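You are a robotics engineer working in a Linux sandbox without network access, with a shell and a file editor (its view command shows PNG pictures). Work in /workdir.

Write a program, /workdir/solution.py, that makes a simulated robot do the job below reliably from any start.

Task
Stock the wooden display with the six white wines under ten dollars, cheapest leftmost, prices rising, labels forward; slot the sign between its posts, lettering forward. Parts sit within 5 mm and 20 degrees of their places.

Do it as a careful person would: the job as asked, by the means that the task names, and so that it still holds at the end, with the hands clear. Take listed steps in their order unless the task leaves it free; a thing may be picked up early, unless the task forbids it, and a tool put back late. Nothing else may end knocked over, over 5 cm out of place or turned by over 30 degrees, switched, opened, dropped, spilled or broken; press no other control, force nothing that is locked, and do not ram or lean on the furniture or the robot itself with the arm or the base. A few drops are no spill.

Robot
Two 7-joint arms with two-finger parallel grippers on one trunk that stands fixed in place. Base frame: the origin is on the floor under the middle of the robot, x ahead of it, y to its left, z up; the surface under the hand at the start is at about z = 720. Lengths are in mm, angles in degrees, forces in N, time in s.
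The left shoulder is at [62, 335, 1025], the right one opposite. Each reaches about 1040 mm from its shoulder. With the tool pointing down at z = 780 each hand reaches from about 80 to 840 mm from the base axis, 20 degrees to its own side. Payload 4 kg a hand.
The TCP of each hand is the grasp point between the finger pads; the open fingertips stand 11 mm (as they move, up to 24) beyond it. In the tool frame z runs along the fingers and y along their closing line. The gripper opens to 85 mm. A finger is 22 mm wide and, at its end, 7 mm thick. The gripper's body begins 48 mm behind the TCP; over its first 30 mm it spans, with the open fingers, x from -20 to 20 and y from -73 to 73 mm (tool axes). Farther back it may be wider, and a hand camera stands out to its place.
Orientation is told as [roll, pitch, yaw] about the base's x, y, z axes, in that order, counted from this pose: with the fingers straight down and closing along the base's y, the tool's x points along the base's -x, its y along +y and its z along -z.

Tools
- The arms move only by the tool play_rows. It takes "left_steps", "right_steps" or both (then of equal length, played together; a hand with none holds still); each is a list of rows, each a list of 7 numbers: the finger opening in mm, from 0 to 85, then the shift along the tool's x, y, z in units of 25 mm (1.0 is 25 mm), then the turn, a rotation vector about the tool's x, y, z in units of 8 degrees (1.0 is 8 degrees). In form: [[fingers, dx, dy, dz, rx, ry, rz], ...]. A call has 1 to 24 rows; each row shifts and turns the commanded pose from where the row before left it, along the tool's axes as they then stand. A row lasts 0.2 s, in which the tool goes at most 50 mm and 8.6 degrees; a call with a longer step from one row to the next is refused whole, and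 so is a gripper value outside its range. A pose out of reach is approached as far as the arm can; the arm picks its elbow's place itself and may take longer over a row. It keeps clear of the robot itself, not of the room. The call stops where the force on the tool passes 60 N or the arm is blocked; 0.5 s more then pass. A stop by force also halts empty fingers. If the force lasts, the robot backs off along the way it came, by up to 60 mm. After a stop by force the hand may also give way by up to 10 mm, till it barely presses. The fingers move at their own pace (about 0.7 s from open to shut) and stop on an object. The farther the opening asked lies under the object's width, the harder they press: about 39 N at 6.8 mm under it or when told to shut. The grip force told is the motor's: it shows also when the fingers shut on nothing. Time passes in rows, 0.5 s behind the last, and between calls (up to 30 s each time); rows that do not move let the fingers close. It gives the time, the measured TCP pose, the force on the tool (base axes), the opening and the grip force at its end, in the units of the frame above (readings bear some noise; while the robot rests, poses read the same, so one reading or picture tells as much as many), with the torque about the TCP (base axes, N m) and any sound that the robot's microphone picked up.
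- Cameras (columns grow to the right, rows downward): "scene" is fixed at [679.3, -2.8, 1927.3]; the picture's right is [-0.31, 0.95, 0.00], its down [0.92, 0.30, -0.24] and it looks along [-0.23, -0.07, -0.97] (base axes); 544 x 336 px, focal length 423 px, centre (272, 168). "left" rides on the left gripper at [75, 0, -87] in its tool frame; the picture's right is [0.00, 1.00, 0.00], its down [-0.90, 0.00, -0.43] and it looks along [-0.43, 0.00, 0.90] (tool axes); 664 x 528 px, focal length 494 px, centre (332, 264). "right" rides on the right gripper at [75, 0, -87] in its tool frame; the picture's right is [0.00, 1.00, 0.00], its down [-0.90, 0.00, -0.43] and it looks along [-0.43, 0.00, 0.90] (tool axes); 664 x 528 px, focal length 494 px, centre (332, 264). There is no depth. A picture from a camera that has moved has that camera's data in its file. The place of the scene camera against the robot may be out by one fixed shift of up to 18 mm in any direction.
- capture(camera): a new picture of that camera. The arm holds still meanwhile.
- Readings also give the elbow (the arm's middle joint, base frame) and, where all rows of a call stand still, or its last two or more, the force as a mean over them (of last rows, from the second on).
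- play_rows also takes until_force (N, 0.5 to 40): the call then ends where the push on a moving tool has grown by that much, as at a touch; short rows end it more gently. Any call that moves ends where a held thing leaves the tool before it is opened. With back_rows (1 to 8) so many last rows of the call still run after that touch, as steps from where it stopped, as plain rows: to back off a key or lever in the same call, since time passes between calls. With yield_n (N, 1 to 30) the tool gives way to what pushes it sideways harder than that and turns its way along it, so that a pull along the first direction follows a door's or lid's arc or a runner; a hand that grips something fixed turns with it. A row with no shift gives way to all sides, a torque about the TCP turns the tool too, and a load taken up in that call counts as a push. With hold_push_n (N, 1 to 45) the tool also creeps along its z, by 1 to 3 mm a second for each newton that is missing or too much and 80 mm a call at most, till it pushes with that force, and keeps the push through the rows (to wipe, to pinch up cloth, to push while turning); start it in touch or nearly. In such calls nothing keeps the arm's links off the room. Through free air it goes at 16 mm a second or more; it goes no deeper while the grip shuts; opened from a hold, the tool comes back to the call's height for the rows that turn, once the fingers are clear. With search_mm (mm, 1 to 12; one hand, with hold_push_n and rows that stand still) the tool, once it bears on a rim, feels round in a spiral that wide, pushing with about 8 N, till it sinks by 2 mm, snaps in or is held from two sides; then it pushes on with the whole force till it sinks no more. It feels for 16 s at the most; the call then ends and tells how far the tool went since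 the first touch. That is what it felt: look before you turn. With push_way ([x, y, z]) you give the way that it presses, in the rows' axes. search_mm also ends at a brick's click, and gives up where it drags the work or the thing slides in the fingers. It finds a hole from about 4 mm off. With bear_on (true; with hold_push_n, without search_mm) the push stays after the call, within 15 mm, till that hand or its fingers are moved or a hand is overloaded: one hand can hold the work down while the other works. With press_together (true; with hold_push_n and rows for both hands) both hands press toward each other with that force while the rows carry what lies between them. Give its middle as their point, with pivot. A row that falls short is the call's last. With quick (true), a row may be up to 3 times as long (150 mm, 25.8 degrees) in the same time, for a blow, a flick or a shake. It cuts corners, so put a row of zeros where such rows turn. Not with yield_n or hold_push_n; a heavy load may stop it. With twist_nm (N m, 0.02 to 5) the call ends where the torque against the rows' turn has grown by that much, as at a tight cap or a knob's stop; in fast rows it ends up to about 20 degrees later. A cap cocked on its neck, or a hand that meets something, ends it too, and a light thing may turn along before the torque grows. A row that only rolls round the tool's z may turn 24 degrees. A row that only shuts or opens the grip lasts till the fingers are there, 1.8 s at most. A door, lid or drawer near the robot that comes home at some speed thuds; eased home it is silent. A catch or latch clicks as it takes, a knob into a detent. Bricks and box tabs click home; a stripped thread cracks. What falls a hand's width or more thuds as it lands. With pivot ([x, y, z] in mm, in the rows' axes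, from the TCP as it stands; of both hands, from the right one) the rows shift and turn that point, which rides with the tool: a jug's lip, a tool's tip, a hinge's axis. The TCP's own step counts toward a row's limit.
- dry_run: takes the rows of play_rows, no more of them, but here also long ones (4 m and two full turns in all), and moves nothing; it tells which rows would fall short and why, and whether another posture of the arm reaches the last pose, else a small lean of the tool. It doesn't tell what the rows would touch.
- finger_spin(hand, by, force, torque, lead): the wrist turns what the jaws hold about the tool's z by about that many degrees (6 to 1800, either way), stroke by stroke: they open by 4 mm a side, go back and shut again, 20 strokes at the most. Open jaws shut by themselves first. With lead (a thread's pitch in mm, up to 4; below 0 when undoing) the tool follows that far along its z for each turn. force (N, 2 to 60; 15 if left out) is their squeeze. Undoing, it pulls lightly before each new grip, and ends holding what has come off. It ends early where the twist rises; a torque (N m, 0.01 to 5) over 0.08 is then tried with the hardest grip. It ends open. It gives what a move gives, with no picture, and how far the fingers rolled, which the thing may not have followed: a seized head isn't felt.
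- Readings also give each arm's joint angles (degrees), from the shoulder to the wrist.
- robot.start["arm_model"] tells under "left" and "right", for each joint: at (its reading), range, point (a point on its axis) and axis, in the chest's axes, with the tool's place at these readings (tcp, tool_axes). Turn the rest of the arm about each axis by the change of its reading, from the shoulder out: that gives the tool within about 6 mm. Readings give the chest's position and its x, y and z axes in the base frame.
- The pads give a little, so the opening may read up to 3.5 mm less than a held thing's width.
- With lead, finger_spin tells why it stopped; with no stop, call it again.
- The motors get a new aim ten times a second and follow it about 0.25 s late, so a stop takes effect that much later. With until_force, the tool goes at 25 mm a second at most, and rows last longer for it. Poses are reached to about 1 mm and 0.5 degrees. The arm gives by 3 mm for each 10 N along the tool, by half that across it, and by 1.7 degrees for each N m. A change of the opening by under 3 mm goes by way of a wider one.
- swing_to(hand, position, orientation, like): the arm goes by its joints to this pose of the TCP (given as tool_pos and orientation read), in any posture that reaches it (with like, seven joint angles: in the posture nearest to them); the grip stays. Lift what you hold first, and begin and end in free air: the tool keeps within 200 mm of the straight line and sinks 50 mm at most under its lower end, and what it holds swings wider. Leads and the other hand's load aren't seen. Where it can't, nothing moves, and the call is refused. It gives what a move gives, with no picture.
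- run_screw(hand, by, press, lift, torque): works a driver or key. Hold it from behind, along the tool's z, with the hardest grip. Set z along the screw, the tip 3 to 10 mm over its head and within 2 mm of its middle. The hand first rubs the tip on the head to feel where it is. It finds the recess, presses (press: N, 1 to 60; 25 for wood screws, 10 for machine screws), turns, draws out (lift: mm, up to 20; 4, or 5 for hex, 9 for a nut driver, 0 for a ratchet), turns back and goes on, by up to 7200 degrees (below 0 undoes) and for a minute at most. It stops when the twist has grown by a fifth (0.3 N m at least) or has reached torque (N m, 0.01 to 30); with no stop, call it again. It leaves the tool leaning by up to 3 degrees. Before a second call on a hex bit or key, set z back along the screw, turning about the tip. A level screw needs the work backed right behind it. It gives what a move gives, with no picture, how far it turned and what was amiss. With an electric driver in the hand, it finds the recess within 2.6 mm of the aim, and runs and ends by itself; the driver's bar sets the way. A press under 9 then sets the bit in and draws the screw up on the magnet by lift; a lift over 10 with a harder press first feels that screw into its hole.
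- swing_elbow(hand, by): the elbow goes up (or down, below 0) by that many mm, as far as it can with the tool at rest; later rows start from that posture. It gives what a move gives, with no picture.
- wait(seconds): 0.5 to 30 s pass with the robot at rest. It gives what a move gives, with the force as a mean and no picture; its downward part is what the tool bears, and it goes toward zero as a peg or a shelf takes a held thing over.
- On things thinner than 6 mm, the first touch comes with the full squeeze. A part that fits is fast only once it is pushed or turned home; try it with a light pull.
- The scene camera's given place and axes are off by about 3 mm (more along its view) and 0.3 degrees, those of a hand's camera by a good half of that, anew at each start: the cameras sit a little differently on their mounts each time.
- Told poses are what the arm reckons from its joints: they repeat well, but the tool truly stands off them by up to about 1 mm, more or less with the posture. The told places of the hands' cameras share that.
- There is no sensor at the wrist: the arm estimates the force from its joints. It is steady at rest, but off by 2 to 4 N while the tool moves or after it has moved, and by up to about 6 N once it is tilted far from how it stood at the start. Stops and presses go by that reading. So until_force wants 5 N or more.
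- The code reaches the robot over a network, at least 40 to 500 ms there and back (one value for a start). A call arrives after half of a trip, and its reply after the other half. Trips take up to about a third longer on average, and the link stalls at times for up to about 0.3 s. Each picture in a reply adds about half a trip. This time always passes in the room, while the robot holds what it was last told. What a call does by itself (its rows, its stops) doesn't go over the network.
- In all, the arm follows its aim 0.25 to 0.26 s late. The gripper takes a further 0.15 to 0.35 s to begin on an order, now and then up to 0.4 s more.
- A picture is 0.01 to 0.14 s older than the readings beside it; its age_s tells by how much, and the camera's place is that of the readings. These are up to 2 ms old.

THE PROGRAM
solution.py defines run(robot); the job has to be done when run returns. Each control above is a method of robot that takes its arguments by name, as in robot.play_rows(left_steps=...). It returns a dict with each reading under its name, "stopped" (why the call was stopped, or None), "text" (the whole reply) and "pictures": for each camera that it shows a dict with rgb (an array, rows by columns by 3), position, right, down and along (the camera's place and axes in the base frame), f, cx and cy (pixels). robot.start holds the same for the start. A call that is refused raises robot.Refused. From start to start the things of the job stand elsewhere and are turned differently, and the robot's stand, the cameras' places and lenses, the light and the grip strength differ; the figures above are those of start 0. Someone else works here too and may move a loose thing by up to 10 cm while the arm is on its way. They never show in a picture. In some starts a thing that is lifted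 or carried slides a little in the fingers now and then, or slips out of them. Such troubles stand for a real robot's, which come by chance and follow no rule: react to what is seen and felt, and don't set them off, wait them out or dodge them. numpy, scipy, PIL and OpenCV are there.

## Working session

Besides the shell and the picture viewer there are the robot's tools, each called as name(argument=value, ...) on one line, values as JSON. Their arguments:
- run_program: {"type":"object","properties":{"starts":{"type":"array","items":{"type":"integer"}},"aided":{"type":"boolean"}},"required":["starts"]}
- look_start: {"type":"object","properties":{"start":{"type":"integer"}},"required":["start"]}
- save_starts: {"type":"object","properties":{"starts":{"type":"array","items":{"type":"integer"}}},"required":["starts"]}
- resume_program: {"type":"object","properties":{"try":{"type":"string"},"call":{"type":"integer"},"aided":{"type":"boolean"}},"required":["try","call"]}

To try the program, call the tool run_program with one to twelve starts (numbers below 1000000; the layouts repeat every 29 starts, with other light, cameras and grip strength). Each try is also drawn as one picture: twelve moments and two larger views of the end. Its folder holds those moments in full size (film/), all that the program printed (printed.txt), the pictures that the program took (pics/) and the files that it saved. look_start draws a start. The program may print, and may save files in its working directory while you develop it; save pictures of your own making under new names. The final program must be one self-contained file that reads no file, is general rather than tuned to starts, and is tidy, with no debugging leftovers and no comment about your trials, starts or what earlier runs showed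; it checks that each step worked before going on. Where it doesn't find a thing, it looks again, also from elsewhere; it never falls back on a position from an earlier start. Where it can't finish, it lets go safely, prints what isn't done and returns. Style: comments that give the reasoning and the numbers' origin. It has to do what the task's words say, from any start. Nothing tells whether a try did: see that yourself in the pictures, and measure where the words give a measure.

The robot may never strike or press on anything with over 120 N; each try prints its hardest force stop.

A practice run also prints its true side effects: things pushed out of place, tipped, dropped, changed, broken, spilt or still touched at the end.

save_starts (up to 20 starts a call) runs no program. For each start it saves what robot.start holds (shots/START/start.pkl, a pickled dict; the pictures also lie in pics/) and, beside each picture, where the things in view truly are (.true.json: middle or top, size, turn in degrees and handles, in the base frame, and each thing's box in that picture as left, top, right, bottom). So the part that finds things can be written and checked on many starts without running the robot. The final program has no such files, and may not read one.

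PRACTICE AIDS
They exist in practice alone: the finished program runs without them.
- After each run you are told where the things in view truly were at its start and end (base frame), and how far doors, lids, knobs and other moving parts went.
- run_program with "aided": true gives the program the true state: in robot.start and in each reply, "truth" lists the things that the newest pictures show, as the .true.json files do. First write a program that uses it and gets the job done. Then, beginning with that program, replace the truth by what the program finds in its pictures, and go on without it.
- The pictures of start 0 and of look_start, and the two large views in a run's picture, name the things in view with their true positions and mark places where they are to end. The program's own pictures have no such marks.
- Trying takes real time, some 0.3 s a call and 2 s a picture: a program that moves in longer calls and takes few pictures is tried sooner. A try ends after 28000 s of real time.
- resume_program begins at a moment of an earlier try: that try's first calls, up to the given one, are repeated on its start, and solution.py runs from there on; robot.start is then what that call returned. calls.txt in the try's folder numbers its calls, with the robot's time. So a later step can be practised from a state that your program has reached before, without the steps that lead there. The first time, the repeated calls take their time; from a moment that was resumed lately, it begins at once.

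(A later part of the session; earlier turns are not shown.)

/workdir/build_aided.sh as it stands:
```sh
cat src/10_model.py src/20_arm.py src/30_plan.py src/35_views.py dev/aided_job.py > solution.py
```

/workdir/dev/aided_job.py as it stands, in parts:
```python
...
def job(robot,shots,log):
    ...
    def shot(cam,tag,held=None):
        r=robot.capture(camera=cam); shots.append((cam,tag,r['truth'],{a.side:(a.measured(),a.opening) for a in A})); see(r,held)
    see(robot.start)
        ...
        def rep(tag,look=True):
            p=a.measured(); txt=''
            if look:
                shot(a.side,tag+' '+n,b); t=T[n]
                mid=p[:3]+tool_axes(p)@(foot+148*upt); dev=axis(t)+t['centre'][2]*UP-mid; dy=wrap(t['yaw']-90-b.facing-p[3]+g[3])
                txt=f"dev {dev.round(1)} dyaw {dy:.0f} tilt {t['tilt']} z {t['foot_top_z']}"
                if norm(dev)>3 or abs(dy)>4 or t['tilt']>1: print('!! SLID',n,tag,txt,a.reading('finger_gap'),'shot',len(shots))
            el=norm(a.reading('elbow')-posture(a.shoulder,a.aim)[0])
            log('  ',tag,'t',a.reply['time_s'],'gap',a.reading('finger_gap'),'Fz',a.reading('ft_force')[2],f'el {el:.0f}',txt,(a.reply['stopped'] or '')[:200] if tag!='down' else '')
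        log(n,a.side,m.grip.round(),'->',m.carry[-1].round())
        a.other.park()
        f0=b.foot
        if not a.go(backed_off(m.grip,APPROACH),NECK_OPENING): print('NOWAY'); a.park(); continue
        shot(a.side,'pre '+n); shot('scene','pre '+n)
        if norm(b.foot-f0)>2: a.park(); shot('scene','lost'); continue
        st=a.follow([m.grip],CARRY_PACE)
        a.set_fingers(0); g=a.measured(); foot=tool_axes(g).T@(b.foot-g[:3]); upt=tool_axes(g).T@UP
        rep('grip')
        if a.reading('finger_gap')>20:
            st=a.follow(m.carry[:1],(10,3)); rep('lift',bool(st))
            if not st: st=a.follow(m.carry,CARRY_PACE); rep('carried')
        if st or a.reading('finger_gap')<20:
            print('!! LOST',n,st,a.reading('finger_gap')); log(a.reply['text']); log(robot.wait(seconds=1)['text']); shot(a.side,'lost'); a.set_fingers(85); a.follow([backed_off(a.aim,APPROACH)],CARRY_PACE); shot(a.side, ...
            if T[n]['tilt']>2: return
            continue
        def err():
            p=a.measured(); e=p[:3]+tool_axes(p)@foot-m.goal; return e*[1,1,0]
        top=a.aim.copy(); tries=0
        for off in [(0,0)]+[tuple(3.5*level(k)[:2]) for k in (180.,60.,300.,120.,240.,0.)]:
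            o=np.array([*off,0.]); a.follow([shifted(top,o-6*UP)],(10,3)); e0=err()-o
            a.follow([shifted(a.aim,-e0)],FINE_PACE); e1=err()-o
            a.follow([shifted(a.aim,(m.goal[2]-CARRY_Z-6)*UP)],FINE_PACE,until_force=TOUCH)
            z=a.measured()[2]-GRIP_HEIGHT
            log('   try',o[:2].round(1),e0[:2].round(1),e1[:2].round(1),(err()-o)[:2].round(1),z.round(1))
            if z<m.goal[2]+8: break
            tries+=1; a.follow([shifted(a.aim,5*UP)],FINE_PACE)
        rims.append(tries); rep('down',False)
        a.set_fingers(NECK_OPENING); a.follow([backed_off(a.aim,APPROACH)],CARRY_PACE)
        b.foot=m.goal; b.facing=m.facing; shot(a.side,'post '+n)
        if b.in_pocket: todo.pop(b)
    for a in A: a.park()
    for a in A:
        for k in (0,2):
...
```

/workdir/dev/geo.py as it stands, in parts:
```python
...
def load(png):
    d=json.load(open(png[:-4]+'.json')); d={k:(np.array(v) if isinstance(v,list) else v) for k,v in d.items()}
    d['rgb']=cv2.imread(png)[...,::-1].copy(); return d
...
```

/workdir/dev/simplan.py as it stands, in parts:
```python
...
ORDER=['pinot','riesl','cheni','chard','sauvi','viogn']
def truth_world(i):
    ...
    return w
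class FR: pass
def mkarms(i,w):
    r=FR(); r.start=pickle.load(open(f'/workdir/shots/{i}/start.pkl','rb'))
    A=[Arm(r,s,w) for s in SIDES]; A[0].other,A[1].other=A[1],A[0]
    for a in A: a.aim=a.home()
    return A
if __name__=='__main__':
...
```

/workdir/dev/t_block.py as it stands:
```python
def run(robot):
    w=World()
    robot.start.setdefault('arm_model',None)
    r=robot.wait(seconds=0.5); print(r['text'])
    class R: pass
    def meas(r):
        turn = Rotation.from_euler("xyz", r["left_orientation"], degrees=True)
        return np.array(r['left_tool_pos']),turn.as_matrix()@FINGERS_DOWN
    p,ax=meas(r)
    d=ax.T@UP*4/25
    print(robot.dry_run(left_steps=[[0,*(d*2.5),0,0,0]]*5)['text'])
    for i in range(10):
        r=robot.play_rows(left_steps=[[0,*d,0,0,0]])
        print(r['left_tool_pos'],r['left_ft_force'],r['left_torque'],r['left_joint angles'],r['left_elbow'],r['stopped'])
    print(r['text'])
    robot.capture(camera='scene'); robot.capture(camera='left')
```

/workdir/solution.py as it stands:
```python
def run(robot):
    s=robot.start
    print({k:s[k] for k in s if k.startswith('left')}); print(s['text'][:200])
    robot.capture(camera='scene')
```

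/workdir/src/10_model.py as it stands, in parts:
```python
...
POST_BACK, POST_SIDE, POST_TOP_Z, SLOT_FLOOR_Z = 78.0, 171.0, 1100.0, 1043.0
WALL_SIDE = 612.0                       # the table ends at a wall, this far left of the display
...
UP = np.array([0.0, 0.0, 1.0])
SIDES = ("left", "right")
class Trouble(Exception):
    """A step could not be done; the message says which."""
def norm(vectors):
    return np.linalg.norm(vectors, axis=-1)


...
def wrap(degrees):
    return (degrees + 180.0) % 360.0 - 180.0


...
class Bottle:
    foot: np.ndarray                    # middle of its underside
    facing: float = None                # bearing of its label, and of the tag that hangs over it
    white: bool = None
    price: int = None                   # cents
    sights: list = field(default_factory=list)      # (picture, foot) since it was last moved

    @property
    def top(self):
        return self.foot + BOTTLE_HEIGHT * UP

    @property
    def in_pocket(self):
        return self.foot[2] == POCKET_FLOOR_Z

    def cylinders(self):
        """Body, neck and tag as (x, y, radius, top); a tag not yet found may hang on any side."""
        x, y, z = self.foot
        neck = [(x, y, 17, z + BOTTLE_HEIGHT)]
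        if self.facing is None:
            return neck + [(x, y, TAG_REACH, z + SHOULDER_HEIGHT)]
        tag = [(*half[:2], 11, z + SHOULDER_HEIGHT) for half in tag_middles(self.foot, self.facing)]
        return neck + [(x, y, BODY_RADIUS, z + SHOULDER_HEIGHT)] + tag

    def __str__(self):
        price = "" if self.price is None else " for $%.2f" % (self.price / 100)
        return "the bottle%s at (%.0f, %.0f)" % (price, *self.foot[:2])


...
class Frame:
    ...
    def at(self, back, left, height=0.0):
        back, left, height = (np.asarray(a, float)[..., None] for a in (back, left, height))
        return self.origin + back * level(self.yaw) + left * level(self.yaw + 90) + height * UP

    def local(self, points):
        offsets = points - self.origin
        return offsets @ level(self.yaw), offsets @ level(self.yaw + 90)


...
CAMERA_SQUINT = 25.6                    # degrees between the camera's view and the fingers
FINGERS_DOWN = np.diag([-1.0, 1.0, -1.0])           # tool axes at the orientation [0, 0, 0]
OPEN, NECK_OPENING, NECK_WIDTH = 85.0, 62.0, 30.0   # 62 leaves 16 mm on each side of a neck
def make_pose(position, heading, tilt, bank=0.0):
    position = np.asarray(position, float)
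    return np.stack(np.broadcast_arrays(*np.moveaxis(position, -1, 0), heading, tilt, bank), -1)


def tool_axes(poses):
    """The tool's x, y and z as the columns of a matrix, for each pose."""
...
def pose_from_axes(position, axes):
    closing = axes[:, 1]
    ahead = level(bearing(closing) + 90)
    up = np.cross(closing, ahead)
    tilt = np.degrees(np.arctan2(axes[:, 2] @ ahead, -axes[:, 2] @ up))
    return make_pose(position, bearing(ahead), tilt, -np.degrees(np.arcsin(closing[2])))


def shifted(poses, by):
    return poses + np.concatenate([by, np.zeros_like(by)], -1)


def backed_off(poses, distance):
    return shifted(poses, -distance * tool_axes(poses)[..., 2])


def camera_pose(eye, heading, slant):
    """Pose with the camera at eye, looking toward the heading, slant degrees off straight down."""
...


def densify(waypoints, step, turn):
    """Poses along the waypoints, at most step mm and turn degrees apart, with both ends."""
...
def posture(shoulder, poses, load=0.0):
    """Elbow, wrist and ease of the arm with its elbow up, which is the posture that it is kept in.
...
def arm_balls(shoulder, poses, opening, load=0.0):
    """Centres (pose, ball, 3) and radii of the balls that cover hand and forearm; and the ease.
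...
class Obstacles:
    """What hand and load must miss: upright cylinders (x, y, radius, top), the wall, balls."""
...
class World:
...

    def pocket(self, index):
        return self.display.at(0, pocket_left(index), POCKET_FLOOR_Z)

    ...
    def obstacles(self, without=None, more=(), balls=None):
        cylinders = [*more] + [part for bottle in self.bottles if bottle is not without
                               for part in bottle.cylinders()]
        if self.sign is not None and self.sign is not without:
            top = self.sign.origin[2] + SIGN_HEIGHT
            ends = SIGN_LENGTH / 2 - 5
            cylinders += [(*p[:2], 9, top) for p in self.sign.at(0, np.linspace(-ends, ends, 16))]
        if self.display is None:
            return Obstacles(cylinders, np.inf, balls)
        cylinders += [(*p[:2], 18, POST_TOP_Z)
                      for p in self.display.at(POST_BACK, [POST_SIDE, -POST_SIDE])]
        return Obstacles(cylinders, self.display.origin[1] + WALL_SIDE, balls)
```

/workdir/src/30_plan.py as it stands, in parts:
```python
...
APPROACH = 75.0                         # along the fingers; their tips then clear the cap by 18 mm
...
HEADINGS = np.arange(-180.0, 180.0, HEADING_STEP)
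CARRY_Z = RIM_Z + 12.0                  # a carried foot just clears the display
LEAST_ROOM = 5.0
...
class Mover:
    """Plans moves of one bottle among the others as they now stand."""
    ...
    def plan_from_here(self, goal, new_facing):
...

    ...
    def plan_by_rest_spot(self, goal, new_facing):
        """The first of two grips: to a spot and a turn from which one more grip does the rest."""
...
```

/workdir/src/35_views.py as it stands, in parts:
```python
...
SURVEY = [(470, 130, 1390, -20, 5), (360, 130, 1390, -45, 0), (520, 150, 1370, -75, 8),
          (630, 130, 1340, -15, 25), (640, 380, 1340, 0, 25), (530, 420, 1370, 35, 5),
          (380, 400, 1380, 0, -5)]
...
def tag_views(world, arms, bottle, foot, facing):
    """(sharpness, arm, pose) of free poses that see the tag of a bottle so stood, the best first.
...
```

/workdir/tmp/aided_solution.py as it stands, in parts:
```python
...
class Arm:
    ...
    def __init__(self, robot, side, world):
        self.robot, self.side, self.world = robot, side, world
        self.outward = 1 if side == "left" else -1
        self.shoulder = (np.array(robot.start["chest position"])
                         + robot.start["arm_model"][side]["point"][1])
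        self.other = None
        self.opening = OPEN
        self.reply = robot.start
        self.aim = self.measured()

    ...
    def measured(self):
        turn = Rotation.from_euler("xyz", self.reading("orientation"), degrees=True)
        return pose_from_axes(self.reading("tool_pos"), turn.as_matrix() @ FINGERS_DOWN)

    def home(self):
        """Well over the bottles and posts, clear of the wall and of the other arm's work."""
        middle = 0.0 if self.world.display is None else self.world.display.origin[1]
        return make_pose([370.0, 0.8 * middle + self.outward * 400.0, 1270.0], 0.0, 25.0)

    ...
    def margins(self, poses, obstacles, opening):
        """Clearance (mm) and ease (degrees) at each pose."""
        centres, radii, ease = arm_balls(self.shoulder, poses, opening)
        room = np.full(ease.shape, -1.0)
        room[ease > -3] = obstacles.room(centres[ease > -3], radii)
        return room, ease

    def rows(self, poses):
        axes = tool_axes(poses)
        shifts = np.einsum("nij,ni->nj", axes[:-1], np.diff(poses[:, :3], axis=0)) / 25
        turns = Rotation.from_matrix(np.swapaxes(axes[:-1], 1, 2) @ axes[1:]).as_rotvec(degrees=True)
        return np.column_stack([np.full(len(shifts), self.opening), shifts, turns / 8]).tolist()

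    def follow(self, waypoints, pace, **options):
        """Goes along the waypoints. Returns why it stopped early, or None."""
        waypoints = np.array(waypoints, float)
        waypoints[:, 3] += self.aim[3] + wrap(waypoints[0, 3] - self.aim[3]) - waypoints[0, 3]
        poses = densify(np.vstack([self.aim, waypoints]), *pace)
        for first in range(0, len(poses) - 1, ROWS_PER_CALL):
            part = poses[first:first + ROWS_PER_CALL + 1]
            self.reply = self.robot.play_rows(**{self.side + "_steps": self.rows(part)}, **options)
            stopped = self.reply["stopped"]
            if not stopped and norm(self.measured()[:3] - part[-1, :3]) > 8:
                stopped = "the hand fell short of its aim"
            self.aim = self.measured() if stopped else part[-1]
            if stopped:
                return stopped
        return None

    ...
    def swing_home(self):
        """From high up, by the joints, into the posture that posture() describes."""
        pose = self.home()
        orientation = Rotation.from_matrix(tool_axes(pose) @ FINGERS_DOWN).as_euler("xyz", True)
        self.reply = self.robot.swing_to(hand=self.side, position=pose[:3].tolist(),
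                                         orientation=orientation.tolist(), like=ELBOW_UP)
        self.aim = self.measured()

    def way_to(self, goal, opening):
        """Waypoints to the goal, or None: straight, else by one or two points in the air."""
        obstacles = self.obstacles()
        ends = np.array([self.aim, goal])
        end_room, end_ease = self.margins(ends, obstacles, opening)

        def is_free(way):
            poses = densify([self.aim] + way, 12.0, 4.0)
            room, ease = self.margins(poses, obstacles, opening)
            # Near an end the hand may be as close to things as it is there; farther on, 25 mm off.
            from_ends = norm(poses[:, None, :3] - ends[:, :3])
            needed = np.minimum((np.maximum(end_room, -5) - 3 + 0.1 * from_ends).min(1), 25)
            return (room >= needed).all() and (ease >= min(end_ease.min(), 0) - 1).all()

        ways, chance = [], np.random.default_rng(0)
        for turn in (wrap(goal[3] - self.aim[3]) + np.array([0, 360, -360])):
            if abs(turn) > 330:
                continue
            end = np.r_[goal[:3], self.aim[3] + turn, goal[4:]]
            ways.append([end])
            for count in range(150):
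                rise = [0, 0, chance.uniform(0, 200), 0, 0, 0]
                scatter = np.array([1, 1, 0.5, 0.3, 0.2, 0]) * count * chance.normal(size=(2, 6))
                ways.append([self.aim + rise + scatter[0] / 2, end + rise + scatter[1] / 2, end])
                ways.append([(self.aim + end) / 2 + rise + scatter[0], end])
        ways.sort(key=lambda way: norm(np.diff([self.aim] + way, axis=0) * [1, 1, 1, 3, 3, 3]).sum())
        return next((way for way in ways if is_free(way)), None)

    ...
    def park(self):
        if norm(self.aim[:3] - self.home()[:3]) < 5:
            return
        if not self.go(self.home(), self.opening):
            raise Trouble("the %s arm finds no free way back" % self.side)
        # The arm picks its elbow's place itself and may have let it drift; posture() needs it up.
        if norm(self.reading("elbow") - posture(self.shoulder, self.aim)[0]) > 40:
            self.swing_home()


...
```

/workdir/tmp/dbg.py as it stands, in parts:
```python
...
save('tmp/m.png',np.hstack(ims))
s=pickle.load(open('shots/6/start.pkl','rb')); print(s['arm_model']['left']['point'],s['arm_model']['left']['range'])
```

```bash
cd /workdir; cat > src/20_arm.py <<'EOF'


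# ---------------------------------------------------------------------------------------------
# Moving an arm
# ---------------------------------------------------------------------------------------------

ROWS_PER_CALL = 24
FREE_PACE, CARRY_PACE, FINE_PACE = (45.0, 8.0), (20.0, 6.0), (5.0, 1.5)     # mm, degrees a row
TOUCH = 7.0                             # N; the force reading wanders by up to 4 N in motion
MAST = (-60, 0, 55, 3000)               # x, y, radius and top of the pole on the robot's trunk
ELBOW_UP = [0, -10, 0, 90, 0, 70, 0]    # joint angles with all four roll joints mid-range
ELBOW_RADIUS = 60.0


class Arm:
    """One arm: turns poses into rows, keeps its elbow up and finds free ways."""

    def __init__(self, robot, side, world):
        self.robot, self.side, self.world = robot, side, world
        self.outward = 1 if side == "left" else -1
        self.shoulder = (np.array(robot.start["chest position"])
                         + robot.start["arm_model"][side]["point"][1])
        self.other = None
        self.opening = OPEN
        self.reply = robot.start

    def reading(self, name):
        return np.array(self.reply["%s_%s" % (self.side, name)], float)

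    @property
    def pose(self):
        """As measured. Every call starts from it, so that errors don't add up."""
        turn = Rotation.from_euler("xyz", self.reading("orientation"), degrees=True)
        return pose_from_axes(self.reading("tool_pos"), turn.as_matrix() @ FINGERS_DOWN)

    def home(self):
        """Well over the bottles and posts, clear of the wall and of the other arm's work."""
        middle = 0.0 if self.world.display is None else self.world.display.origin[1]
        return make_pose([450.0, 0.8 * middle + self.outward * 400.0, 1250.0], 0.0, 25.0)

    def obstacles(self, without=None, other_at=None):
        """All that stands in this arm's way: the things, the robot's fixed parts, the other arm.

        The robot keeps its own distance from itself, so its parts count 25 mm thicker.
        """
        other_at = self.other.pose if other_at is None else other_at
        centres, radii, _ = arm_balls(self.other.shoulder, other_at, OPEN)
        fixed = [MAST, (*self.shoulder[:2], 72, 1200), (*self.other.shoulder[:2], 90, 1500)]
        return self.world.obstacles(without, fixed, (centres, radii + 25))

    def margins(self, poses, obstacles, opening, load=0.0):
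        """Clearance (mm) and ease (degrees) at each pose."""
        centres, radii, ease = arm_balls(self.shoulder, poses, opening, load)
        room = np.full(ease.shape, -9.0)
        room[ease > -9] = obstacles.room(centres[ease > -9], radii)
        return room, ease

    def play(self, poses, **options):
        """One call of rows from the measured pose through these poses."""
        poses = np.vstack([self.pose, poses])
        axes = tool_axes(poses)
        shifts = np.einsum("nij,ni->nj", axes[:-1], np.diff(poses[:, :3], axis=0)) / 25
        turns = Rotation.from_matrix(np.swapaxes(axes[:-1], 1, 2) @ axes[1:]).as_rotvec(degrees=True)
        rows = np.column_stack([np.full(len(shifts), self.opening), shifts, turns / 8])
        self.reply = self.robot.play_rows(**{self.side + "_steps": rows.tolist()}, **options)
        if not self.reply["stopped"] and norm(self.pose[:3] - poses[-1, :3]) > 8:
            return "the hand fell short of its aim"
        return self.reply["stopped"]

    def follow(self, waypoints, pace, **options):
        """Goes along the waypoints. Returns why it stopped early, or None.

        The arm lets its elbow wander sideways, by up to half of the wrist's travel. So a call goes
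        no farther than leaves the elbow off the wall, and a strayed elbow is raised again.
        """
        waypoints = np.array(waypoints, float)
        while len(waypoints):
            waypoints[:, 3] += 360 * round((self.pose[3] - waypoints[0, 3]) / 360)
            poses = densify(np.vstack([self.pose, waypoints]), *pace)
            travel = np.cumsum(norm(np.diff(posture(self.shoulder, poses)[1], axis=0)))
            elbow_room = self.world.wall - ELBOW_RADIUS - self.reading("elbow")[1]
            count = np.clip(np.searchsorted(travel, min(1.3 * elbow_room, 350)), 1, ROWS_PER_CALL)
            stopped = self.play(poses[1:count + 1], **options)
            if stopped:
                return stopped
            waypoints = poses[count + 1:]
            strayed = norm(self.reading("elbow") - posture(self.shoulder, self.pose)[0])
            if strayed > 70 and pace is not FINE_PACE:
                self.reply = self.robot.swing_elbow(hand=self.side, by=150)
        return None

    def set_fingers(self, opening):
        self.opening = opening
        self.play([self.pose, self.pose])

    def swing_home(self):
        """From high up, by the joints, into the posture that posture() describes."""
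        pose = self.home()
        orientation = Rotation.from_matrix(tool_axes(pose) @ FINGERS_DOWN).as_euler("xyz", True)
        self.reply = self.robot.swing_to(hand=self.side, position=pose[:3].tolist(),
                                         orientation=orientation.tolist(), like=ELBOW_UP)

    def way_to(self, goal, opening):
        """Waypoints to the goal, or None: straight, else by one or two points in the air."""
        obstacles, start = self.obstacles(), self.pose
        ends = np.array([start, goal])
        end_room, end_ease = self.margins(ends, obstacles, opening)

        def is_free(way):
            poses = densify(way, 12.0, 4.0)
            if posture(self.shoulder, poses)[2].min() < min(end_ease.min(), 0) - 1:
                return False
            # Near an end the hand may be as close to things as it is there; farther on, 25 mm off.
            from_ends = norm(poses[:, None, :3] - ends[:, :3])
            needed = np.minimum((np.maximum(end_room, -5) - 3 + 0.1 * from_ends).min(1), 25)
            return (self.margins(poses, obstacles, opening)[0] >= needed).all()

        ways, chance = [], np.random.default_rng(0)
        for turn in (wrap(goal[3] - start[3]) + np.array([0, 360, -360])):
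            if abs(turn) > 330:
                continue
            end = np.r_[goal[:3], start[3] + turn, goal[4:]]
            ways.append([start, end])
            for count in range(150):
                rise = [0, 0, chance.uniform(0, 250), 0, 0, 0]
                scatter = np.array([1, 1, 0.5, 0.3, 0.2, 0]) * count * chance.normal(size=(2, 6))
                ways.append([start, start + rise + scatter[0] / 2, end + rise + scatter[1] / 2, end])
                ways.append([start, (start + end) / 2 + rise + scatter[0], end])
        ways.sort(key=lambda way: norm(np.diff(way, axis=0) * [1, 1, 1, 3, 3, 3]).sum())
        return next((way for way in ways if is_free(way)), None)

    def go(self, goal, opening=OPEN):
        """Takes the empty hand to the goal. False if no free way is found or the arm is stopped."""
        way = self.way_to(goal, max(opening, self.opening))
        if way is None:
            return False
        self.opening = opening
        stopped = self.follow(way, FREE_PACE)
        if stopped:
            print("The %s arm was stopped at %s: %s" % (self.side, self.pose.round(), stopped))
        return not stopped

    def park(self):
        if norm(self.pose[:3] - self.home()[:3]) > 10 and not self.go(self.home(), self.opening):
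            raise Trouble("the %s arm finds no free way back" % self.side)
EOF
python - <<'EOF'
p='/workdir/src/10_model.py'; s=open(p).read()
s=s.replace('''        if self.display is None:
            return Obstacles(cylinders, np.inf, balls)
        cylinders += [(*p[:2], 18, POST_TOP_Z)
                      for p in self.display.at(POST_BACK, [POST_SIDE, -POST_SIDE])]
        return Obstacles(cylinders, self.display.origin[1] + WALL_SIDE, balls)''','''        if self.display is not None:
            cylinders += [(*p[:2], 18, POST_TOP_Z)
                          for p in self.display.at(POST_BACK, [POST_SIDE, -POST_SIDE])]
        return Obstacles(cylinders, self.wall, balls)''')
s=s.replace('''    def pocket(self, index):''','''    @property
    def wall(self):
        """Its y. Until the display is found, as near as leaves room for the robot's trunk."""
        return 520.0 if self.display is None else self.display.origin[1] + WALL_SIDE

    def pocket(self, index):''')
open(p,'w').write(s)
p='/workdir/dev/aided_job.py'; s=open(p).read()
s=s.replace('a.measured()','a.pose').replace('a.aim.copy()','m.carry[-1]').replace('a.aim','a.pose')
s=s.replace("a.follow([shifted(top,o-6*UP)],(10,3)); e0=err()-o\n            a.follow([shifted(a.pose,-e0)],FINE_PACE); e1=err()-o\n            a.follow([shifted(a.pose,(m.goal[2]-CARRY_Z-6)*UP)],FINE_PACE,until_force=TOUCH)",
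"P=top.copy(); P[:3]=m.goal+o-tool_axes(P)@foot; dz=(CARRY_Z-6-m.goal[2])*UP; a.follow([shifted(P,dz)],(10,3)); e0=err()-o\n            e1=e0\n            a.follow([shifted(P,dz-3*UP),shifted(P,-8*UP)],FINE_PACE,until_force=TOUCH)")
open(p,'w').write(s)
p='/workdir/dev/simplan.py'; s=open(p).read()
s=s.replace("    for a in A: a.aim=a.home()\n","    for a in A: setpose(a,a.home())\n").replace("class FR: pass","class FR: pass\ndef setpose(a,p): a.reply={a.side+'_tool_pos':p[:3],a.side+'_orientation':Rotation.from_matrix(tool_axes(p)@FINGERS_DOWN).as_euler('xyz',True)}")
open(p,'w').write(s)
EOF
python dev/simplan.py 5 14 | sed 's/ c[0-9]*//g'; sh build_aided.sh
```

```text
5 10s D3r t0 60>-42 | D5r t0 65>-16 | D0l t0 -90>15 | D2r t15 -115>86 | D4r t15 120>-98 | S1r t45 -25>45 | D1r t30 -30>60
14 15s D5r t15 0>78 | D3l t0 -120>30 | D0l t0 0>-82 | D2l t15 -30>108 | D1l t30 -75>61 | S4l t0 -45>-11 | D4l t0 20>110
```

run_program(starts=[5], aided=true)

```text
start 5: the program ran to its end; ended at 518 s after 307 calls; force stops 0; side effects: none; picture: runs/014_start5/film.png
truly, at the start (base frame, mm): pinot gris bottle middle [382.0, 415.0, 868.0], turned 165.0 degrees; riesling bottle middle [795.0, -506.0, 868.0], turned 110.0 degrees; chenin blanc bottle middle [624.0, -471.0, 868.0], turned 69.0 degrees; chardonnay bottle middle [491.0, -64.0, 868.0], turned 12.0 degrees; sauvignon blanc bottle middle [521.0, 153.0, 868.0], turned 128.0 degrees; viognier bottle middle [496.0, -471.0, 868.0], turned -9.0 degrees; chalkboard sign middle [415.0, -85.0, 773.0], turned -90.0 degrees; gamay bottle middle [390.0, -591.0, 868.0], turned -130.0 degrees; merlot bottle middle [389.0, 293.0, 868.0], turned -76.0 degrees; muscadet bottle middle [389.0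, -333.0, 868.0], turned -114.0 degrees; semillon bottle middle [580.0, 402.0, 868.0], turned -60.0 degrees
truly, at the end (base frame, mm): pinot gris bottle middle [618.0, 139.0, 886.0], turned -90.0 degrees; riesling bottle middle [621.0, 51.0, 886.0], turned -89.0 degrees; chenin blanc bottle middle [618.0, -42.0, 886.0], turned -89.0 degrees; chardonnay bottle middle [621.0, -131.0, 886.0], turned -90.0 degrees; sauvignon blanc bottle middle [619.0, -222.0, 886.0], turned -89.0 degrees; viognier bottle middle [620.0, -308.0, 886.0], turned -90.0 degrees; chalkboard sign middle [415.0, -85.0, 773.0], turned -90.0 degrees; merlot bottle middle [389.0, 293.0, 868.0], turned -76.0 degrees; gamay bottle middle [390.0, -591.0, 868.0], turned -130.0 degrees; muscadet bottle middle [389.0, -333.0, 868.0], turned -114.0 degrees; semillon bottle middle [580.0, 402.0, 868.0], turned -60.0 degrees
The right arm was stopped at [ 663. -480. 1041.  -33.    3.    0.]: the hand fell short of its aim
The right arm was stopped at [ 665. -483. 1042.  -31.    4.   -0.]: the hand fell short of its aim
The right arm was stopped at [ 667. -491. 1040.  -26.    5.   -0.]: the hand fell short of its aim
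The right arm was stopped at [ 667. -491. 1038.  -25.    5.   -0.]: the hand fell short of its aim
The right arm was stopped at [ 666. -495. 1040.  -23.    5.   -0.]: the hand fell short of its aim
no way to tag cheni
The right arm was stopped at [ 629. -504. 1092.   29.   34.   -0.]: the hand fell short of its aim
The right arm was stopped at [ 628. -504. 1092.   29.   34.    0.]: the hand fell short of its aim
The right arm was stopped at [ 628. -504. 1091.   29.   34.   -0.]: the hand fell short of its aim
!! SLID riesl carried dev [-1.2 -3.3 -5.8] dyaw 1 tilt 1 z [764.0, 1062.0] 29.7 shot 54
!! LOST riesl the hand fell short of its aim 29.7
!! CHANGED riesl [ 789. -508.  720.] 20 -> [ 697. -501.  738.] 72 1 [764.0, 1062.0] shot 55
!! CHANGED riesl [ 697. -501.  738.] 72 -> [ 698. -503.  720.] 72 0 [720.0, 1016.0] shot 56
!! SLID riesl carried dev [ 1.3 -0.2 -5.6] dyaw 1 tilt 1 z [766.0, 1063.0] 29.2 shot 61
left 0 [3, 0, 0, 5, 5, 0]
```

```bash
cd /workdir; cat runs/014_start5/log.txt | cut -c1-170 | grep -v '^[a-z_ ]*:' | head -90
```

```text
chard right [490. -58. 983.  60.   0.   0.] -> [ 625. -130. 1035.  -42.    0.    0.]
   grip t 180.1 gap 29.7 Fz 1.4 el 66 dev [0. 0. 0.] dyaw 0 tilt 0 z [720.0, 1016.0] 
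   lift t 184.5 gap 29.7 Fz -10.4 el 47  
   carried t 191.2 gap 29.7 Fz -11.0 el 44 dev [ 0.2  2.1 -0.2] dyaw 0 tilt 0 z [771.0, 1068.0] 
   try [0. 0.] [-1.7  1.1] [-1.7  1.1] [ 2.4 -0.1] 759.4
   try [-3.5  0. ] [1.2 0.9] [1.2 0.9] [ 2.  -0.1] 760.0
   try [1.8 3. ] [-0.2  0.9] [-0.2  0.9] [-1.1  0.3] 759.7
   try [ 1.8 -3. ] [-0.1 -0.6] [-0.1 -0.6] [ 1.1 -0.6] 738.2
   down t 208.8 gap 29.7 Fz -9.3 el 79  
viogn right [ 497. -465.  983.   65.    0.    0.] -> [ 625. -310. 1035.  -16.    0.    0.]
   grip t 227.5 gap 29.2 Fz 2.5 el 100 dev [ 0. -1.  0.] dyaw 0 tilt 0 z [720.0, 1016.0] 
   lift t 231.1 gap 29.2 Fz -10.6 el 104  
   carried t 238.3 gap 29.2 Fz -10.1 el 36 dev [1.  0.9 0.3] dyaw -0 tilt 1 z [772.0, 1069.0] 
   try [0. 0.] [-0.1 -0.5] [-0.1 -0.5] [ 0.8 -0.2] 737.6
   down t 242.1 gap 29.2 Fz -8.6 el 79  
pinot left [380. 409. 983. -90.   0.   0.] -> [ 625.  140. 1035.   15.    0.    0.]
   grip t 267.4 gap 29.2 Fz 2.0 el 39 dev [0. 0. 0.] dyaw 0 tilt 0 z [720.0, 1016.0] 
   lift t 269.7 gap 29.2 Fz -11.4 el 15  
   carried t 282.3 gap 29.2 Fz -10.7 el 131 dev [-1.1 -0.  -0.7] dyaw 0 tilt 0 z [771.0, 1068.0] 
   try [0. 0.] [-0.5 -0.3] [-0.5 -0.3] [0.5 0.4] 738.5
   down t 287.2 gap 29.2 Fz -8.8 el 145  
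cheni right [ 618. -469.  983. -115.   15.    0.] -> [ 625.  -40. 1035.   86.   15.    0.]
   grip t 314.4 gap 30.4 Fz 1.2 el 79 dev [0. 0. 0.] dyaw 0 tilt 0 z [720.0, 1016.0] 
   lift t 318.0 gap 30.4 Fz -10.6 el 82  
   carried t 329.4 gap 30.4 Fz -10.1 el 19 dev [1.9 0.9 0.3] dyaw 1 tilt 0 z [772.0, 1068.0] 
   try [0. 0.] [-0.1 -1.1] [-0.1 -1.1] [0.5 1.7] 758.9
   try [-3.5  0. ] [-0.1  0.9] [-0.1  0.9] [0.4 2. ] 758.9
   try [1.8 3. ] [ 0.  -0.3] [ 0.  -0.3] [0.7 1.5] 759.5
   try [ 1.8 -3. ] [-1.2  0.2] [-1.2  0.2] [0.7 2.4] 759.5
   try [-1.7  3. ] [0.6 0.4] [0.6 0.4] [0.4 1.1] 759.2
   try [-1.8 -3. ] [1.3 0.7] [1.3 0.7] [-1.2  0.2] 738.2
   down t 354.7 gap 29.9 Fz -7.6 el 80  
sauvi right [516. 149. 983. 120.  15.   0.] -> [ 625. -220. 1035.  -98.   15.    0.]
   grip t 367.5 gap 29.7 Fz 2.3 el 56 dev [0. 0. 0.] dyaw 0 tilt 0 z [720.0, 1016.0] 
   lift t 370.7 gap 29.7 Fz -11.0 el 42  
   carried t 386.9 gap 29.2 Fz -11.0 el 48 dev [ 1.8  1.3 -0.8] dyaw 1 tilt 0 z [771.0, 1067.0] 
   try [0. 0.] [ 0.  -0.1] [ 0.  -0.1] [ 0.9 -0. ] 761.2
   try [-3.5  0. ] [-0.5 -0.4] [-0.5 -0.4] [0.  1.4] 761.1
   try [1.8 3. ] [1.4 0. ] [1.4 0. ] [1.4 1.6] 761.2
   try [ 1.8 -3. ] [0.3 2.1] [0.3 2.1] [ 0.9 -1.9] 761.7
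   try [-1.7  3. ] [-0.3 -0.3] [-0.3 -0.3] [-0.4  2.1] 761.4
   try [-1.8 -3. ] [-0.4  0. ] [-0.4  0. ] [-0.2 -1.1] 740.0
   down t 414.5 gap 29.2 Fz -10.3 el 53  
riesl right [ 789. -508.  983.  -25.   45.    0.] -> [ 648. -475. 1035.   45.   45.    0.]
   grip t 432.7 gap 29.2 Fz 1.0 el 86 dev [0. 0. 0.] dyaw 0 tilt 0 z [720.0, 1016.0] 
   lift t 437.0 gap 29.2 Fz -10.7 el 101  
   carried t 440.9 gap 29.7 Fz -11.1 el 294 dev [-1.2 -3.3 -5.8] dyaw 1 tilt 1 z [764.0, 1062.0] 
right hand out of reach, approached as far as the arm can: row 9 (row 9: joint 1 at its end (1 is at the shoulder); short by 4.0 mm and 2.0 degrees)
right joints allow a turn about the tool's z of: [270.0, -80.0]
!! CHANGED riesl [ 789. -508.  720.] 20 -> [ 697. -501.  738.] 72 1 [764.0, 1062.0] shot 55
!! CHANGED riesl [ 697. -501.  738.] 72 -> [ 698. -503.  720.] 72 0 [720.0, 1016.0] shot 56
riesl right [ 698. -503.  983.  -50.   30.    0.] -> [ 625.   50. 1035.   58.   30.    0.]
   grip t 465.2 gap 29.2 Fz 1.4 el 79 dev [0. 0. 0.] dyaw 0 tilt 0 z [720.0, 1016.0] 
   lift t 469.7 gap 29.2 Fz -10.4 el 97  
   carried t 482.9 gap 29.2 Fz -11.1 el 62 dev [ 1.3 -0.2 -5.6] dyaw 1 tilt 1 z [766.0, 1063.0] 
   try [0. 0.] [-1.6 -2.5] [-1.6 -2.5] [2.2 3.2] 744.6
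   down t 487.2 gap 29.2 Fz -7.5 el 86  
```

```bash
cd /workdir; cat > dev/iksim.py <<'EOF'
import sys,pickle
exec(open('/workdir/src/10_model.py').read())
AM,LOG=pickle.load(open('/workdir/runs/010_start0/log.pkl','rb'))
class K:
    def __init__(s,m):
        s.at=np.array(m['at']); s.P=np.array(m['point'])+[0,0,1024.8]; s.A=np.array(m['axis']); s.t=np.array(m['tcp'])+[0,0,1024.8]; s.R=np.array(m['tool_axes']).T
    def fk(s,q):
        R=np.eye(3); T=np.zeros(3); ps=[]; ax=[]
        for i in range(7):
            p=R@s.P[i]+T; a=R@s.A[i]; ps.append(p); ax.append(a)
            Q=cv2.Rodrigues(a*np.radians(q[i]-s.at[i]))[0]; R=Q@R; T=Q@(T-p)+p
        t=R@s.t+T; ps=np.array(ps); ax=np.array(ax)
        return t,R@s.R,np.vstack([np.cross(ax,t-ps).T/1000,ax.T]),ps[3]
    def run(s,q,poses,k=0,q0=np.zeros(7),w=np.ones(7),it=2):
        q=np.array(q,float); out=[]
        for p in poses:
            G=tool_axes(p)
            for _ in range(it):
                t,R,J,_e=s.fk(q); e=np.r_[(p[:3]-t)/1000,cv2.Rodrigues(G@R.T)[0][:,0]]
                Ji=(w[:,None]*J.T)@np.linalg.inv(J@(w[:,None]*J.T)+1e-5*np.eye(6))
                q+=np.degrees(Ji@e)+(np.eye(7)-Ji@J)@(k*(q0-q))
            out.append(q.copy())
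        return np.array(out)
if __name__=='__main__':
    k=K(AM['right']); print(k.fk(LOG[0][2])[0].round(),k.fk(LOG[0][2])[1].round(2),tool_axes(LOG[0][1]).round(2))
    segs=[(a,b) for a,b in zip(LOG,LOG[1:]) if b[0]=='mv']
    def res(x):
        return np.concatenate([(k.run(a[2],densify([a[1],b[1]],45/2,4)[1:],x[0],x[1:8]*10,np.exp(np.r_[0,x[8:14]]))[-1]-b[2])[[0,2]] for a,b in segs]+[x[1:8]*0.1,x[8:]*1])
    x0=np.zeros(14); print(res(x0)[:36].round(0))
    x0[0]=0.005; r=optimize.least_squares(res,x0,max_nfev=25,x_scale=np.r_[0.01,np.ones(13)],diff_step=None); print(r.x.round(3),r.fun[:36].round(0)); print(AM['right']['at'])
EOF
python dev/iksim.py
```

```text
[ 370. -400. 1270.] [[ 0.91  0.    0.42]
 [ 0.   -1.   -0.  ]
 [ 0.42  0.   -0.91]] [[ 0.91  0.    0.42]
 [ 0.   -1.   -0.  ]
 [ 0.42  0.   -0.91]]
[11.  8. -0. -0. -0. -1.  1.  1. -1. -2.  1.  1.  1.  1.  0. -0.  1.  1.
 -0. -0. -0. -1. -0. -1. -0. -1.  0. -0.  0. -0.  0.  0.  1.  0.  1. -0.]
[ 2.0000e-03  3.4810e+00 -5.8280e+00 -1.0189e+01 -2.3110e+00  4.0280e+00
  2.8380e+00  1.5635e+01  1.7000e-02  6.9000e-02 -4.9600e-01 -5.0000e-03
  9.1300e-01 -2.6100e-01] [ 6.  4. -2. -2.  0.  0.  1.  2. -2. -2. -0. -1.  1. -0.  0. -2.  0. -1.
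  1.  1.  1.  1.  0.  2.  0.  0.  1.  0. -0. -1. -2. -2. -2. -2. -0. -1.]
[-26.18, 17.91, -64.11, 81.87, 15.99, 90.04, 143.08]
```

```bash
cd /workdir; cat > dev/simrobot.py <<'EOF'
"""Kinematic stand-in for the robot: least-norm IK, swing_elbow, swing_to."""
import sys
exec(open('/workdir/dev/simplan.py').read().split("if __name__")[0])
exec('class K'+open('/workdir/dev/iksim.py').read().split('class K')[1].split("if __name__")[0])
class Sim:
    def __init__(s,i,wall):
        s.start=pickle.load(open(f'/workdir/shots/{i}/start.pkl','rb')); s.K={a:K(s.start['arm_model'][a]) for a in SIDES}
        s.q={a:s.K[a].at.copy() for a in SIDES}; s.wall=wall; s.ev=[]; s.n={'rows':0,'elbow':0,'to':0}; s.tag=''; s.worst=0
    def rep(s):
        r={'stopped':None}
        for a in SIDES:
            t,R,J,e=s.K[a].fk(s.q[a]); r[a+'_tool_pos']=t; r[a+'_orientation']=Rotation.from_matrix(R@FINGERS_DOWN).as_euler('xyz',True); r[a+'_elbow']=e; r[a+'_joint angles']=s.q[a].copy()
        return r
    def note(s,t):
        if (s.tag,t) not in s.ev: s.ev.append((s.tag,t))
    def play_rows(s,left_steps=None,right_steps=None,**k):
        a='left' if left_steps else 'right'; Kk=s.K[a]; t,R,_,_=Kk.fk(s.q[a]); s.n['rows']+=1
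        for r in left_steps or right_steps:
            r=np.array(r); assert norm(r[1:4])*25<=50 and norm(r[4:])*8<=8.6,r
            for _ in range(2):
                t=t+R@r[1:4]*12.5; R=R@Rotation.from_rotvec(r[4:]*4,degrees=True).as_matrix()
                p=pose_from_axes(t,R); s.q[a]=q=Kk.run(s.q[a],[p])[-1]
            e=Kk.fk(q)[3]; s.worst=max(s.worst,norm(e-posture(Kk.P[1],p)[0]))
            if e[1]+60>s.wall: s.note('WALL')
            for j in np.flatnonzero(abs(q)>[175,126,175,145,175,117,190]): s.note(f'{a[0]}J{j+1}')
        return s.rep()
    def swing_elbow(s,hand,by):
        Kk=s.K[hand]; s.n['elbow']+=1; q=s.q[hand]; t,R,J,e=Kk.fk(q); p=pose_from_axes(t,R); m=posture(Kk.P[1],p)[0]
        for _ in range(150):
            t,R,J,e=Kk.fk(q)
            if norm(e-m)<35: break
            n=np.linalg.svd(J)[2][-1]*2
            if Kk.fk(q+n*.05)[3][2]<Kk.fk(q-n*.05)[3][2]: n=-n
            q2=Kk.run(q+n,[p],it=1)[-1]
            if (abs(q2)>[175,126,175,145,175,117,190]).any(): break
            q=q2
        s.q[hand]=q; return s.rep()
    def swing_to(s,hand,position,orientation,like):
        s.n['to']+=1; p=pose_from_axes(np.array(position),Rotation.from_euler('xyz',orientation,degrees=True).as_matrix()@FINGERS_DOWN)
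        s.q[hand]=s.K[hand].run(like,[p],it=30)[-1]; return s.rep()
def job(i):
    w=truth_world(i); R=Sim(i,w.display.origin[1]+625); A=[Arm(R,s,w) for s in SIDES]; A[0].other,A[1].other=A[1],A[0]
    for a in A: a.swing_home()
    for a in A:
        R.tag='survey'
        for x,l,z,h,sl in SURVEY:
            if not a.go(camera_pose([x,w.display.origin[1]+l*a.outward,z],h*a.outward,sl)): R.note('noway')
        a.park()
    views=[]
    for n,b in w.names.items():
        V=tag_views(w,A,b,b.foot,b.facing)
        if V: views.append((V[0][1].side,V[0][2][3],n,V))
    for _,_,n,V in sorted(views,key=lambda v:v[:2]):
        R.tag='tag '+n
        for _,a,p in V[:40:8]:
            a.other.park()
            if a.go(p): break
            R.note('noway')
    todo={w.names[n]:k for k,n in enumerate(ORDER)}; offs=[]
    while todo:
        M={b:Mover(w,A,b) for b in todo}
        P=[p for p in [(M[b].plan_from_here(w.pocket(k),180.),b) for b,k in todo.items()] if p[0]]
        if P: m,b=min(P,key=lambda p:p[0].cost-600*(w.display.local(p[1].foot)[0]>60))
        else:
            for b,k in todo.items():
                m=M[b].plan_by_rest_spot(w.pocket(k),180.)
                if m: break
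        a=m.arm; R.tag='go%d'%todo[b]; a.other.park()
        if not a.go(backed_off(m.grip,APPROACH),NECK_OPENING): R.note('noway')
        R.tag='carry%d'%todo[b]; a.follow([m.grip],CARRY_PACE); offs.append(round(R.q[a.side][2])); a.opening=30; a.follow(m.carry,CARRY_PACE)
        a.follow([shifted(a.pose,-34*UP)],FINE_PACE); a.opening=62; a.follow([backed_off(a.pose,APPROACH)],CARRY_PACE)
        b.foot=m.goal; b.facing=m.facing
        if b.in_pocket: todo.pop(b)
    R.tag='end'
    for a in A: a.park()
    print(i,R.n,'worst %.0f'%R.worst,offs,R.ev,flush=True)
if __name__=='__main__':
    for i in map(int,sys.argv[1:]): job(i)
EOF
cat > dev/both.sh <<'EOF'
export OMP_NUM_THREADS=1 OPENBLAS_NUM_THREADS=1
python $1 0 1 2 3 4 5 6 7 8 9 > tmp/sp1.txt 2>&1 &  python $1 10 11 12 13 14 15 16 17 18 19 > tmp/sp2.txt 2>&1; wait; cat tmp/sp1.txt tmp/sp2.txt
EOF
time sh dev/both.sh dev/simrobot.py
```

```text
The left arm was stopped at [ 320.  251. 1055.  120.   15.   -0.]: the hand fell short of its aim
0 {'rows': 93, 'elbow': 6, 'to': 2} worst 225 [6, -19, 24, 31, 17, -12, 0] [('go3', 'noway')]
The right arm was stopped at [ 441.   29. 1058.   20.    0.    0.]: the hand fell short of its aim
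The right arm was stopped at [ 417.  -19. 1120.   70.   18.   -0.]: the hand fell short of its aim
1 {'rows': 101, 'elbow': 9, 'to': 2} worst 247 [-14, 13, 53, 10, 7, 9, 35, -13] [('go3', 'noway'), ('go4', 'noway')]
The right arm was stopped at [ 174. -489.  978.   75.   -7.   -0.]: the hand fell short of its aim
The right arm was stopped at [ 490. -399. 1059.   -5.   -0.   -0.]: the hand fell short of its aim
2 {'rows': 88, 'elbow': 6, 'to': 2} worst 112 [-15, 5, 25, 52, -7, 18] [('tag gamay', 'noway'), ('go5', 'noway')]
The left arm was stopped at [ 2.910e+02  2.060e+02  1.047e+03 -1.060e+02  1.000e+00  0.000e+00]: the hand fell short of its aim
The left arm was stopped at [657.  89. 952.  18.  35.   0.]: the hand fell short of its aim
3 {'rows': 88, 'elbow': 14, 'to': 2} worst 265 [-13, -156, -190, 17, -193, 42] [('tag chard', 'noway'), ('tag sauvi', 'noway'), ('tag merlo', 'noway'), ('tag merlo', 'lJ1'), ('tag pinot', 'lJ1'), ('tag gamay', 'lJ1'), ('carry4', 'lJ3'), ('go0', 'lJ3'), ('go0', 'lJ1'), ('carry0', 'lJ1'), ('carry0', 'lJ3'), ('go5', 'lJ3'), ('go5', 'lJ1'), ('go3', 'lJ1'), ('go3', 'lJ3'), ('carry3', 'lJ3'), ('go1', 'lJ3'), ('go1', 'lJ1')]
The right arm was stopped at [ 487. -229. 1181.   29.   21.    0.]: the hand fell short of its aim
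Traceback (most recent call last):
  File "/workdir/dev/simrobot.py", line 78, in <module>
    for i in map(int,sys.argv[1:]): job(i)
                                    ~~~^^^
  File "/workdir/dev/simrobot.py", line 75, in job
    for a in A: a.park()
                ~~~~~~^^
  File "<string>", line 442, in park
Trouble: the right arm finds no free way back
The right arm was stopped at [ 373. -275. 1071.   50.   -6.   -0.]: the hand fell short of its aim
The right arm was stopped at [ 257. -135. 1001.  173.   -9.   -0.]: the hand fell short of its aim
The left arm was stopped at [ 449.  284. 1135.  -30.    3.   -0.]: the hand fell short of its aim
The right arm was stopped at [ 605. -259. 1104.    6.    5.   -0.]: the hand fell short of its aim
10 {'rows': 88, 'elbow': 15, 'to': 2} worst 222 [-151, -161, -155, 19, 22, 17, 23] [('tag sauvi', 'lJ3'), ('tag sauvi', 'lJ1'), ('tag semil', 'lJ1'), ('tag semil', 'lJ3'), ('tag merlo', 'lJ1'), ('tag cheni', 'lJ1'), ('tag viogn', 'noway'), ('tag musca', 'noway'), ('go4', 'lJ1'), ('carry4', 'lJ1'), ('carry3', 'lJ3'), ('go0', 'lJ3'), ('go0', 'lJ1'), ('go0', 'noway'), ('carry0', 'lJ1'), ('carry0', 'lJ3'), ('go5', 'lJ1'), ('go5', 'lJ3'), ('go2', 'noway')]
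The left arm was stopped at [ 4.670e+02  2.800e+02  1.089e+03 -3.300e+01  1.000e+00  0.000e+00]: the hand fell short of its aim
The right arm was stopped at [ 484. -153. 1112.   80.   14.   -0.]: the hand fell short of its aim
The right arm was stopped at [ 257. -135. 1001.  173.   -9.    0.]: the hand fell short of its aim
The left arm was stopped at [ 488.  256. 1181.  -28.   21.    0.]: the hand fell short of its aim
Traceback (most recent call last):
  File "/workdir/dev/simrobot.py", line 78, in <module>
    for i in map(int,sys.argv[1:]): job(i)
                                    ~~~^^^
  File "/workdir/dev/simrobot.py", line 68, in job
    a=m.arm; R.tag='go%d'%todo[b]; a.other.park()
                                   ~~~~~~~~~~~~^^
  File "<string>", line 442, in park
Trouble: the left arm finds no free way back
real	1m57.886s
user	2m31.957s
sys	0m11.366s
```

```bash
cd /workdir; python - <<'EOF'
p='dev/simrobot.py'; s=open(p).read()
s=s.replace("            for _ in range(2):\n                t=t+R@r[1:4]*12.5;","            d=R@r[1:4]*12.5\n            for _ in range(2):\n                t=t+d;")
open(p,'w').write(s)
p='src/20_arm.py'; s=open(p).read()
a=s.index("    def go(self")
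s=s[:a]+'''    def travel(self, goal, opening):
        way = self.way_to(goal, max(opening, self.opening))
        if way is None:
            return False
        self.opening = opening
        stopped = self.follow(way, FREE_PACE)
        if stopped:
            print("The %s arm was stopped at %s: %s" % (self.side, self.pose.round(), stopped))
        return not stopped

    @property
    def wound(self):
        """While the upper arm stands upright, joints 1 and 3 wind up against each other."""
        return abs(self.reading("joint angles")[2]) > 60

    def park(self):
        if norm(self.pose[:3] - self.home()[:3]) > 10 and not self.travel(self.home(), self.opening):
            raise Trouble("the %s arm finds no free way back" % self.side)
        if self.wound:
            self.swing_home()

    def go(self, goal, opening=OPEN):
        """Takes the empty hand to the goal. False if no free way is found or the arm is stopped."""
        if self.wound:
            self.park()
        return self.travel(goal, opening)
'''
open(p,'w').write(s)
EOF
time sh dev/both.sh dev/simrobot.py
```

```text
0 {'rows': 93, 'elbow': 4, 'to': 2} worst 226 [6, -20, 24, 55, 18, 4, 21] []
1 {'rows': 103, 'elbow': 8, 'to': 2} worst 259 [-15, 9, 31, 6, 3, 5, 20, -25] []
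2 {'rows': 86, 'elbow': 6, 'to': 2} worst 113 [-24, 4, 11, 37, -18, 16] []
3 {'rows': 85, 'elbow': 10, 'to': 2} worst 160 [-14, 10, -6, 17, -7, 42] []
4 {'rows': 89, 'elbow': 10, 'to': 2} worst 227 [-2, 14, 58, -9, -13, 6, -28] []
5 {'rows': 96, 'elbow': 9, 'to': 2} worst 169 [-24, -19, 53, 7, -19, 15, 22] []
6 {'rows': 110, 'elbow': 6, 'to': 2} worst 121 [21, -5, -14, 30, 29, 23, 11, -13] []
7 {'rows': 94, 'elbow': 10, 'to': 2} worst 169 [20, 26, -15, 32, 41, 18] []
8 {'rows': 78, 'elbow': 3, 'to': 2} worst 125 [35, -29, 2, 9, 49, 15] []
9 {'rows': 90, 'elbow': 5, 'to': 2} worst 113 [24, 32, -28, 4, 39, -5, -17] []
10 {'rows': 89, 'elbow': 11, 'to': 3} worst 235 [26, 24, 30, 11, 21, 14, 24] [('tag sauvi', 'lJ3')]
11 {'rows': 84, 'elbow': 7, 'to': 3} worst 445 [3, -18, 15, 14, 16, 43] []
12 {'rows': 84, 'elbow': 8, 'to': 2} worst 173 [-19, 22, 5, 24, 25, 5] [('tag viogn', 'noway')]
13 {'rows': 81, 'elbow': 7, 'to': 2} worst 188 [-15, -10, 7, 22, 38, 17] [('tag chard', 'noway')]
14 {'rows': 85, 'elbow': 1, 'to': 3} worst 78 [12, -8, 20, -16, -14, -5, 4] []
15 {'rows': 96, 'elbow': 7, 'to': 2} worst 233 [1, 33, -9, 27, -10, 26] [('tag riesl', 'noway')]
16 {'rows': 94, 'elbow': 12, 'to': 2} worst 173 [1, -28, 11, 10, 11, 18, -16] []
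17 {'rows': 94, 'elbow': 8, 'to': 2} worst 232 [-12, -13, 35, 46, 27, 17, -24] []
18 {'rows': 81, 'elbow': 11, 'to': 3} worst 275 [12, -1, 21, 23, -7, 23] []
19 {'rows': 81, 'elbow': 9, 'to': 2} worst 295 [14, 15, -17, -4, 27, 19] []
real	3m50.089s
user	6m49.605s
sys	0m28.309s
```

```bash
cd /workdir; sed -i 's/min(1.3 \* elbow_room, 350)/min(1.3 * elbow_room, 250)/' src/20_arm.py; sed -i 's/^CARRY_Z = RIM_Z + 12.0                  # a carried foot just clears the display/CARRY_Z = RIM_Z + 16.0                  # clears the display even if the bottle has slid a little/' src/30_plan.py
python - <<'EOF'
p='/workdir/dev/aided_job.py'; s=open(p).read()
s=s.replace("upt=tool_axes(g).T@UP\n","upt=tool_axes(g).T@UP; foot[1]=upt[1]=0\n")
s=s.replace("if z<m.goal[2]+8: break","if z<m.goal[2]+16: break")
s=s.replace("dz=(CARRY_Z-6-m.goal[2])*UP","dz=(CARRY_Z-8-m.goal[2])*UP")
s=s.replace("f'el {el:.0f}'","f'el {el:.0f}',a.reading('joint angles')[[0,2]].round()")
s=s.replace("e0[:2].round(1),e1[:2].round(1),","e0[:2].round(1),")
open(p,'w').write(s)
EOF
sh build_aided.sh
```

```text
(no output)
```

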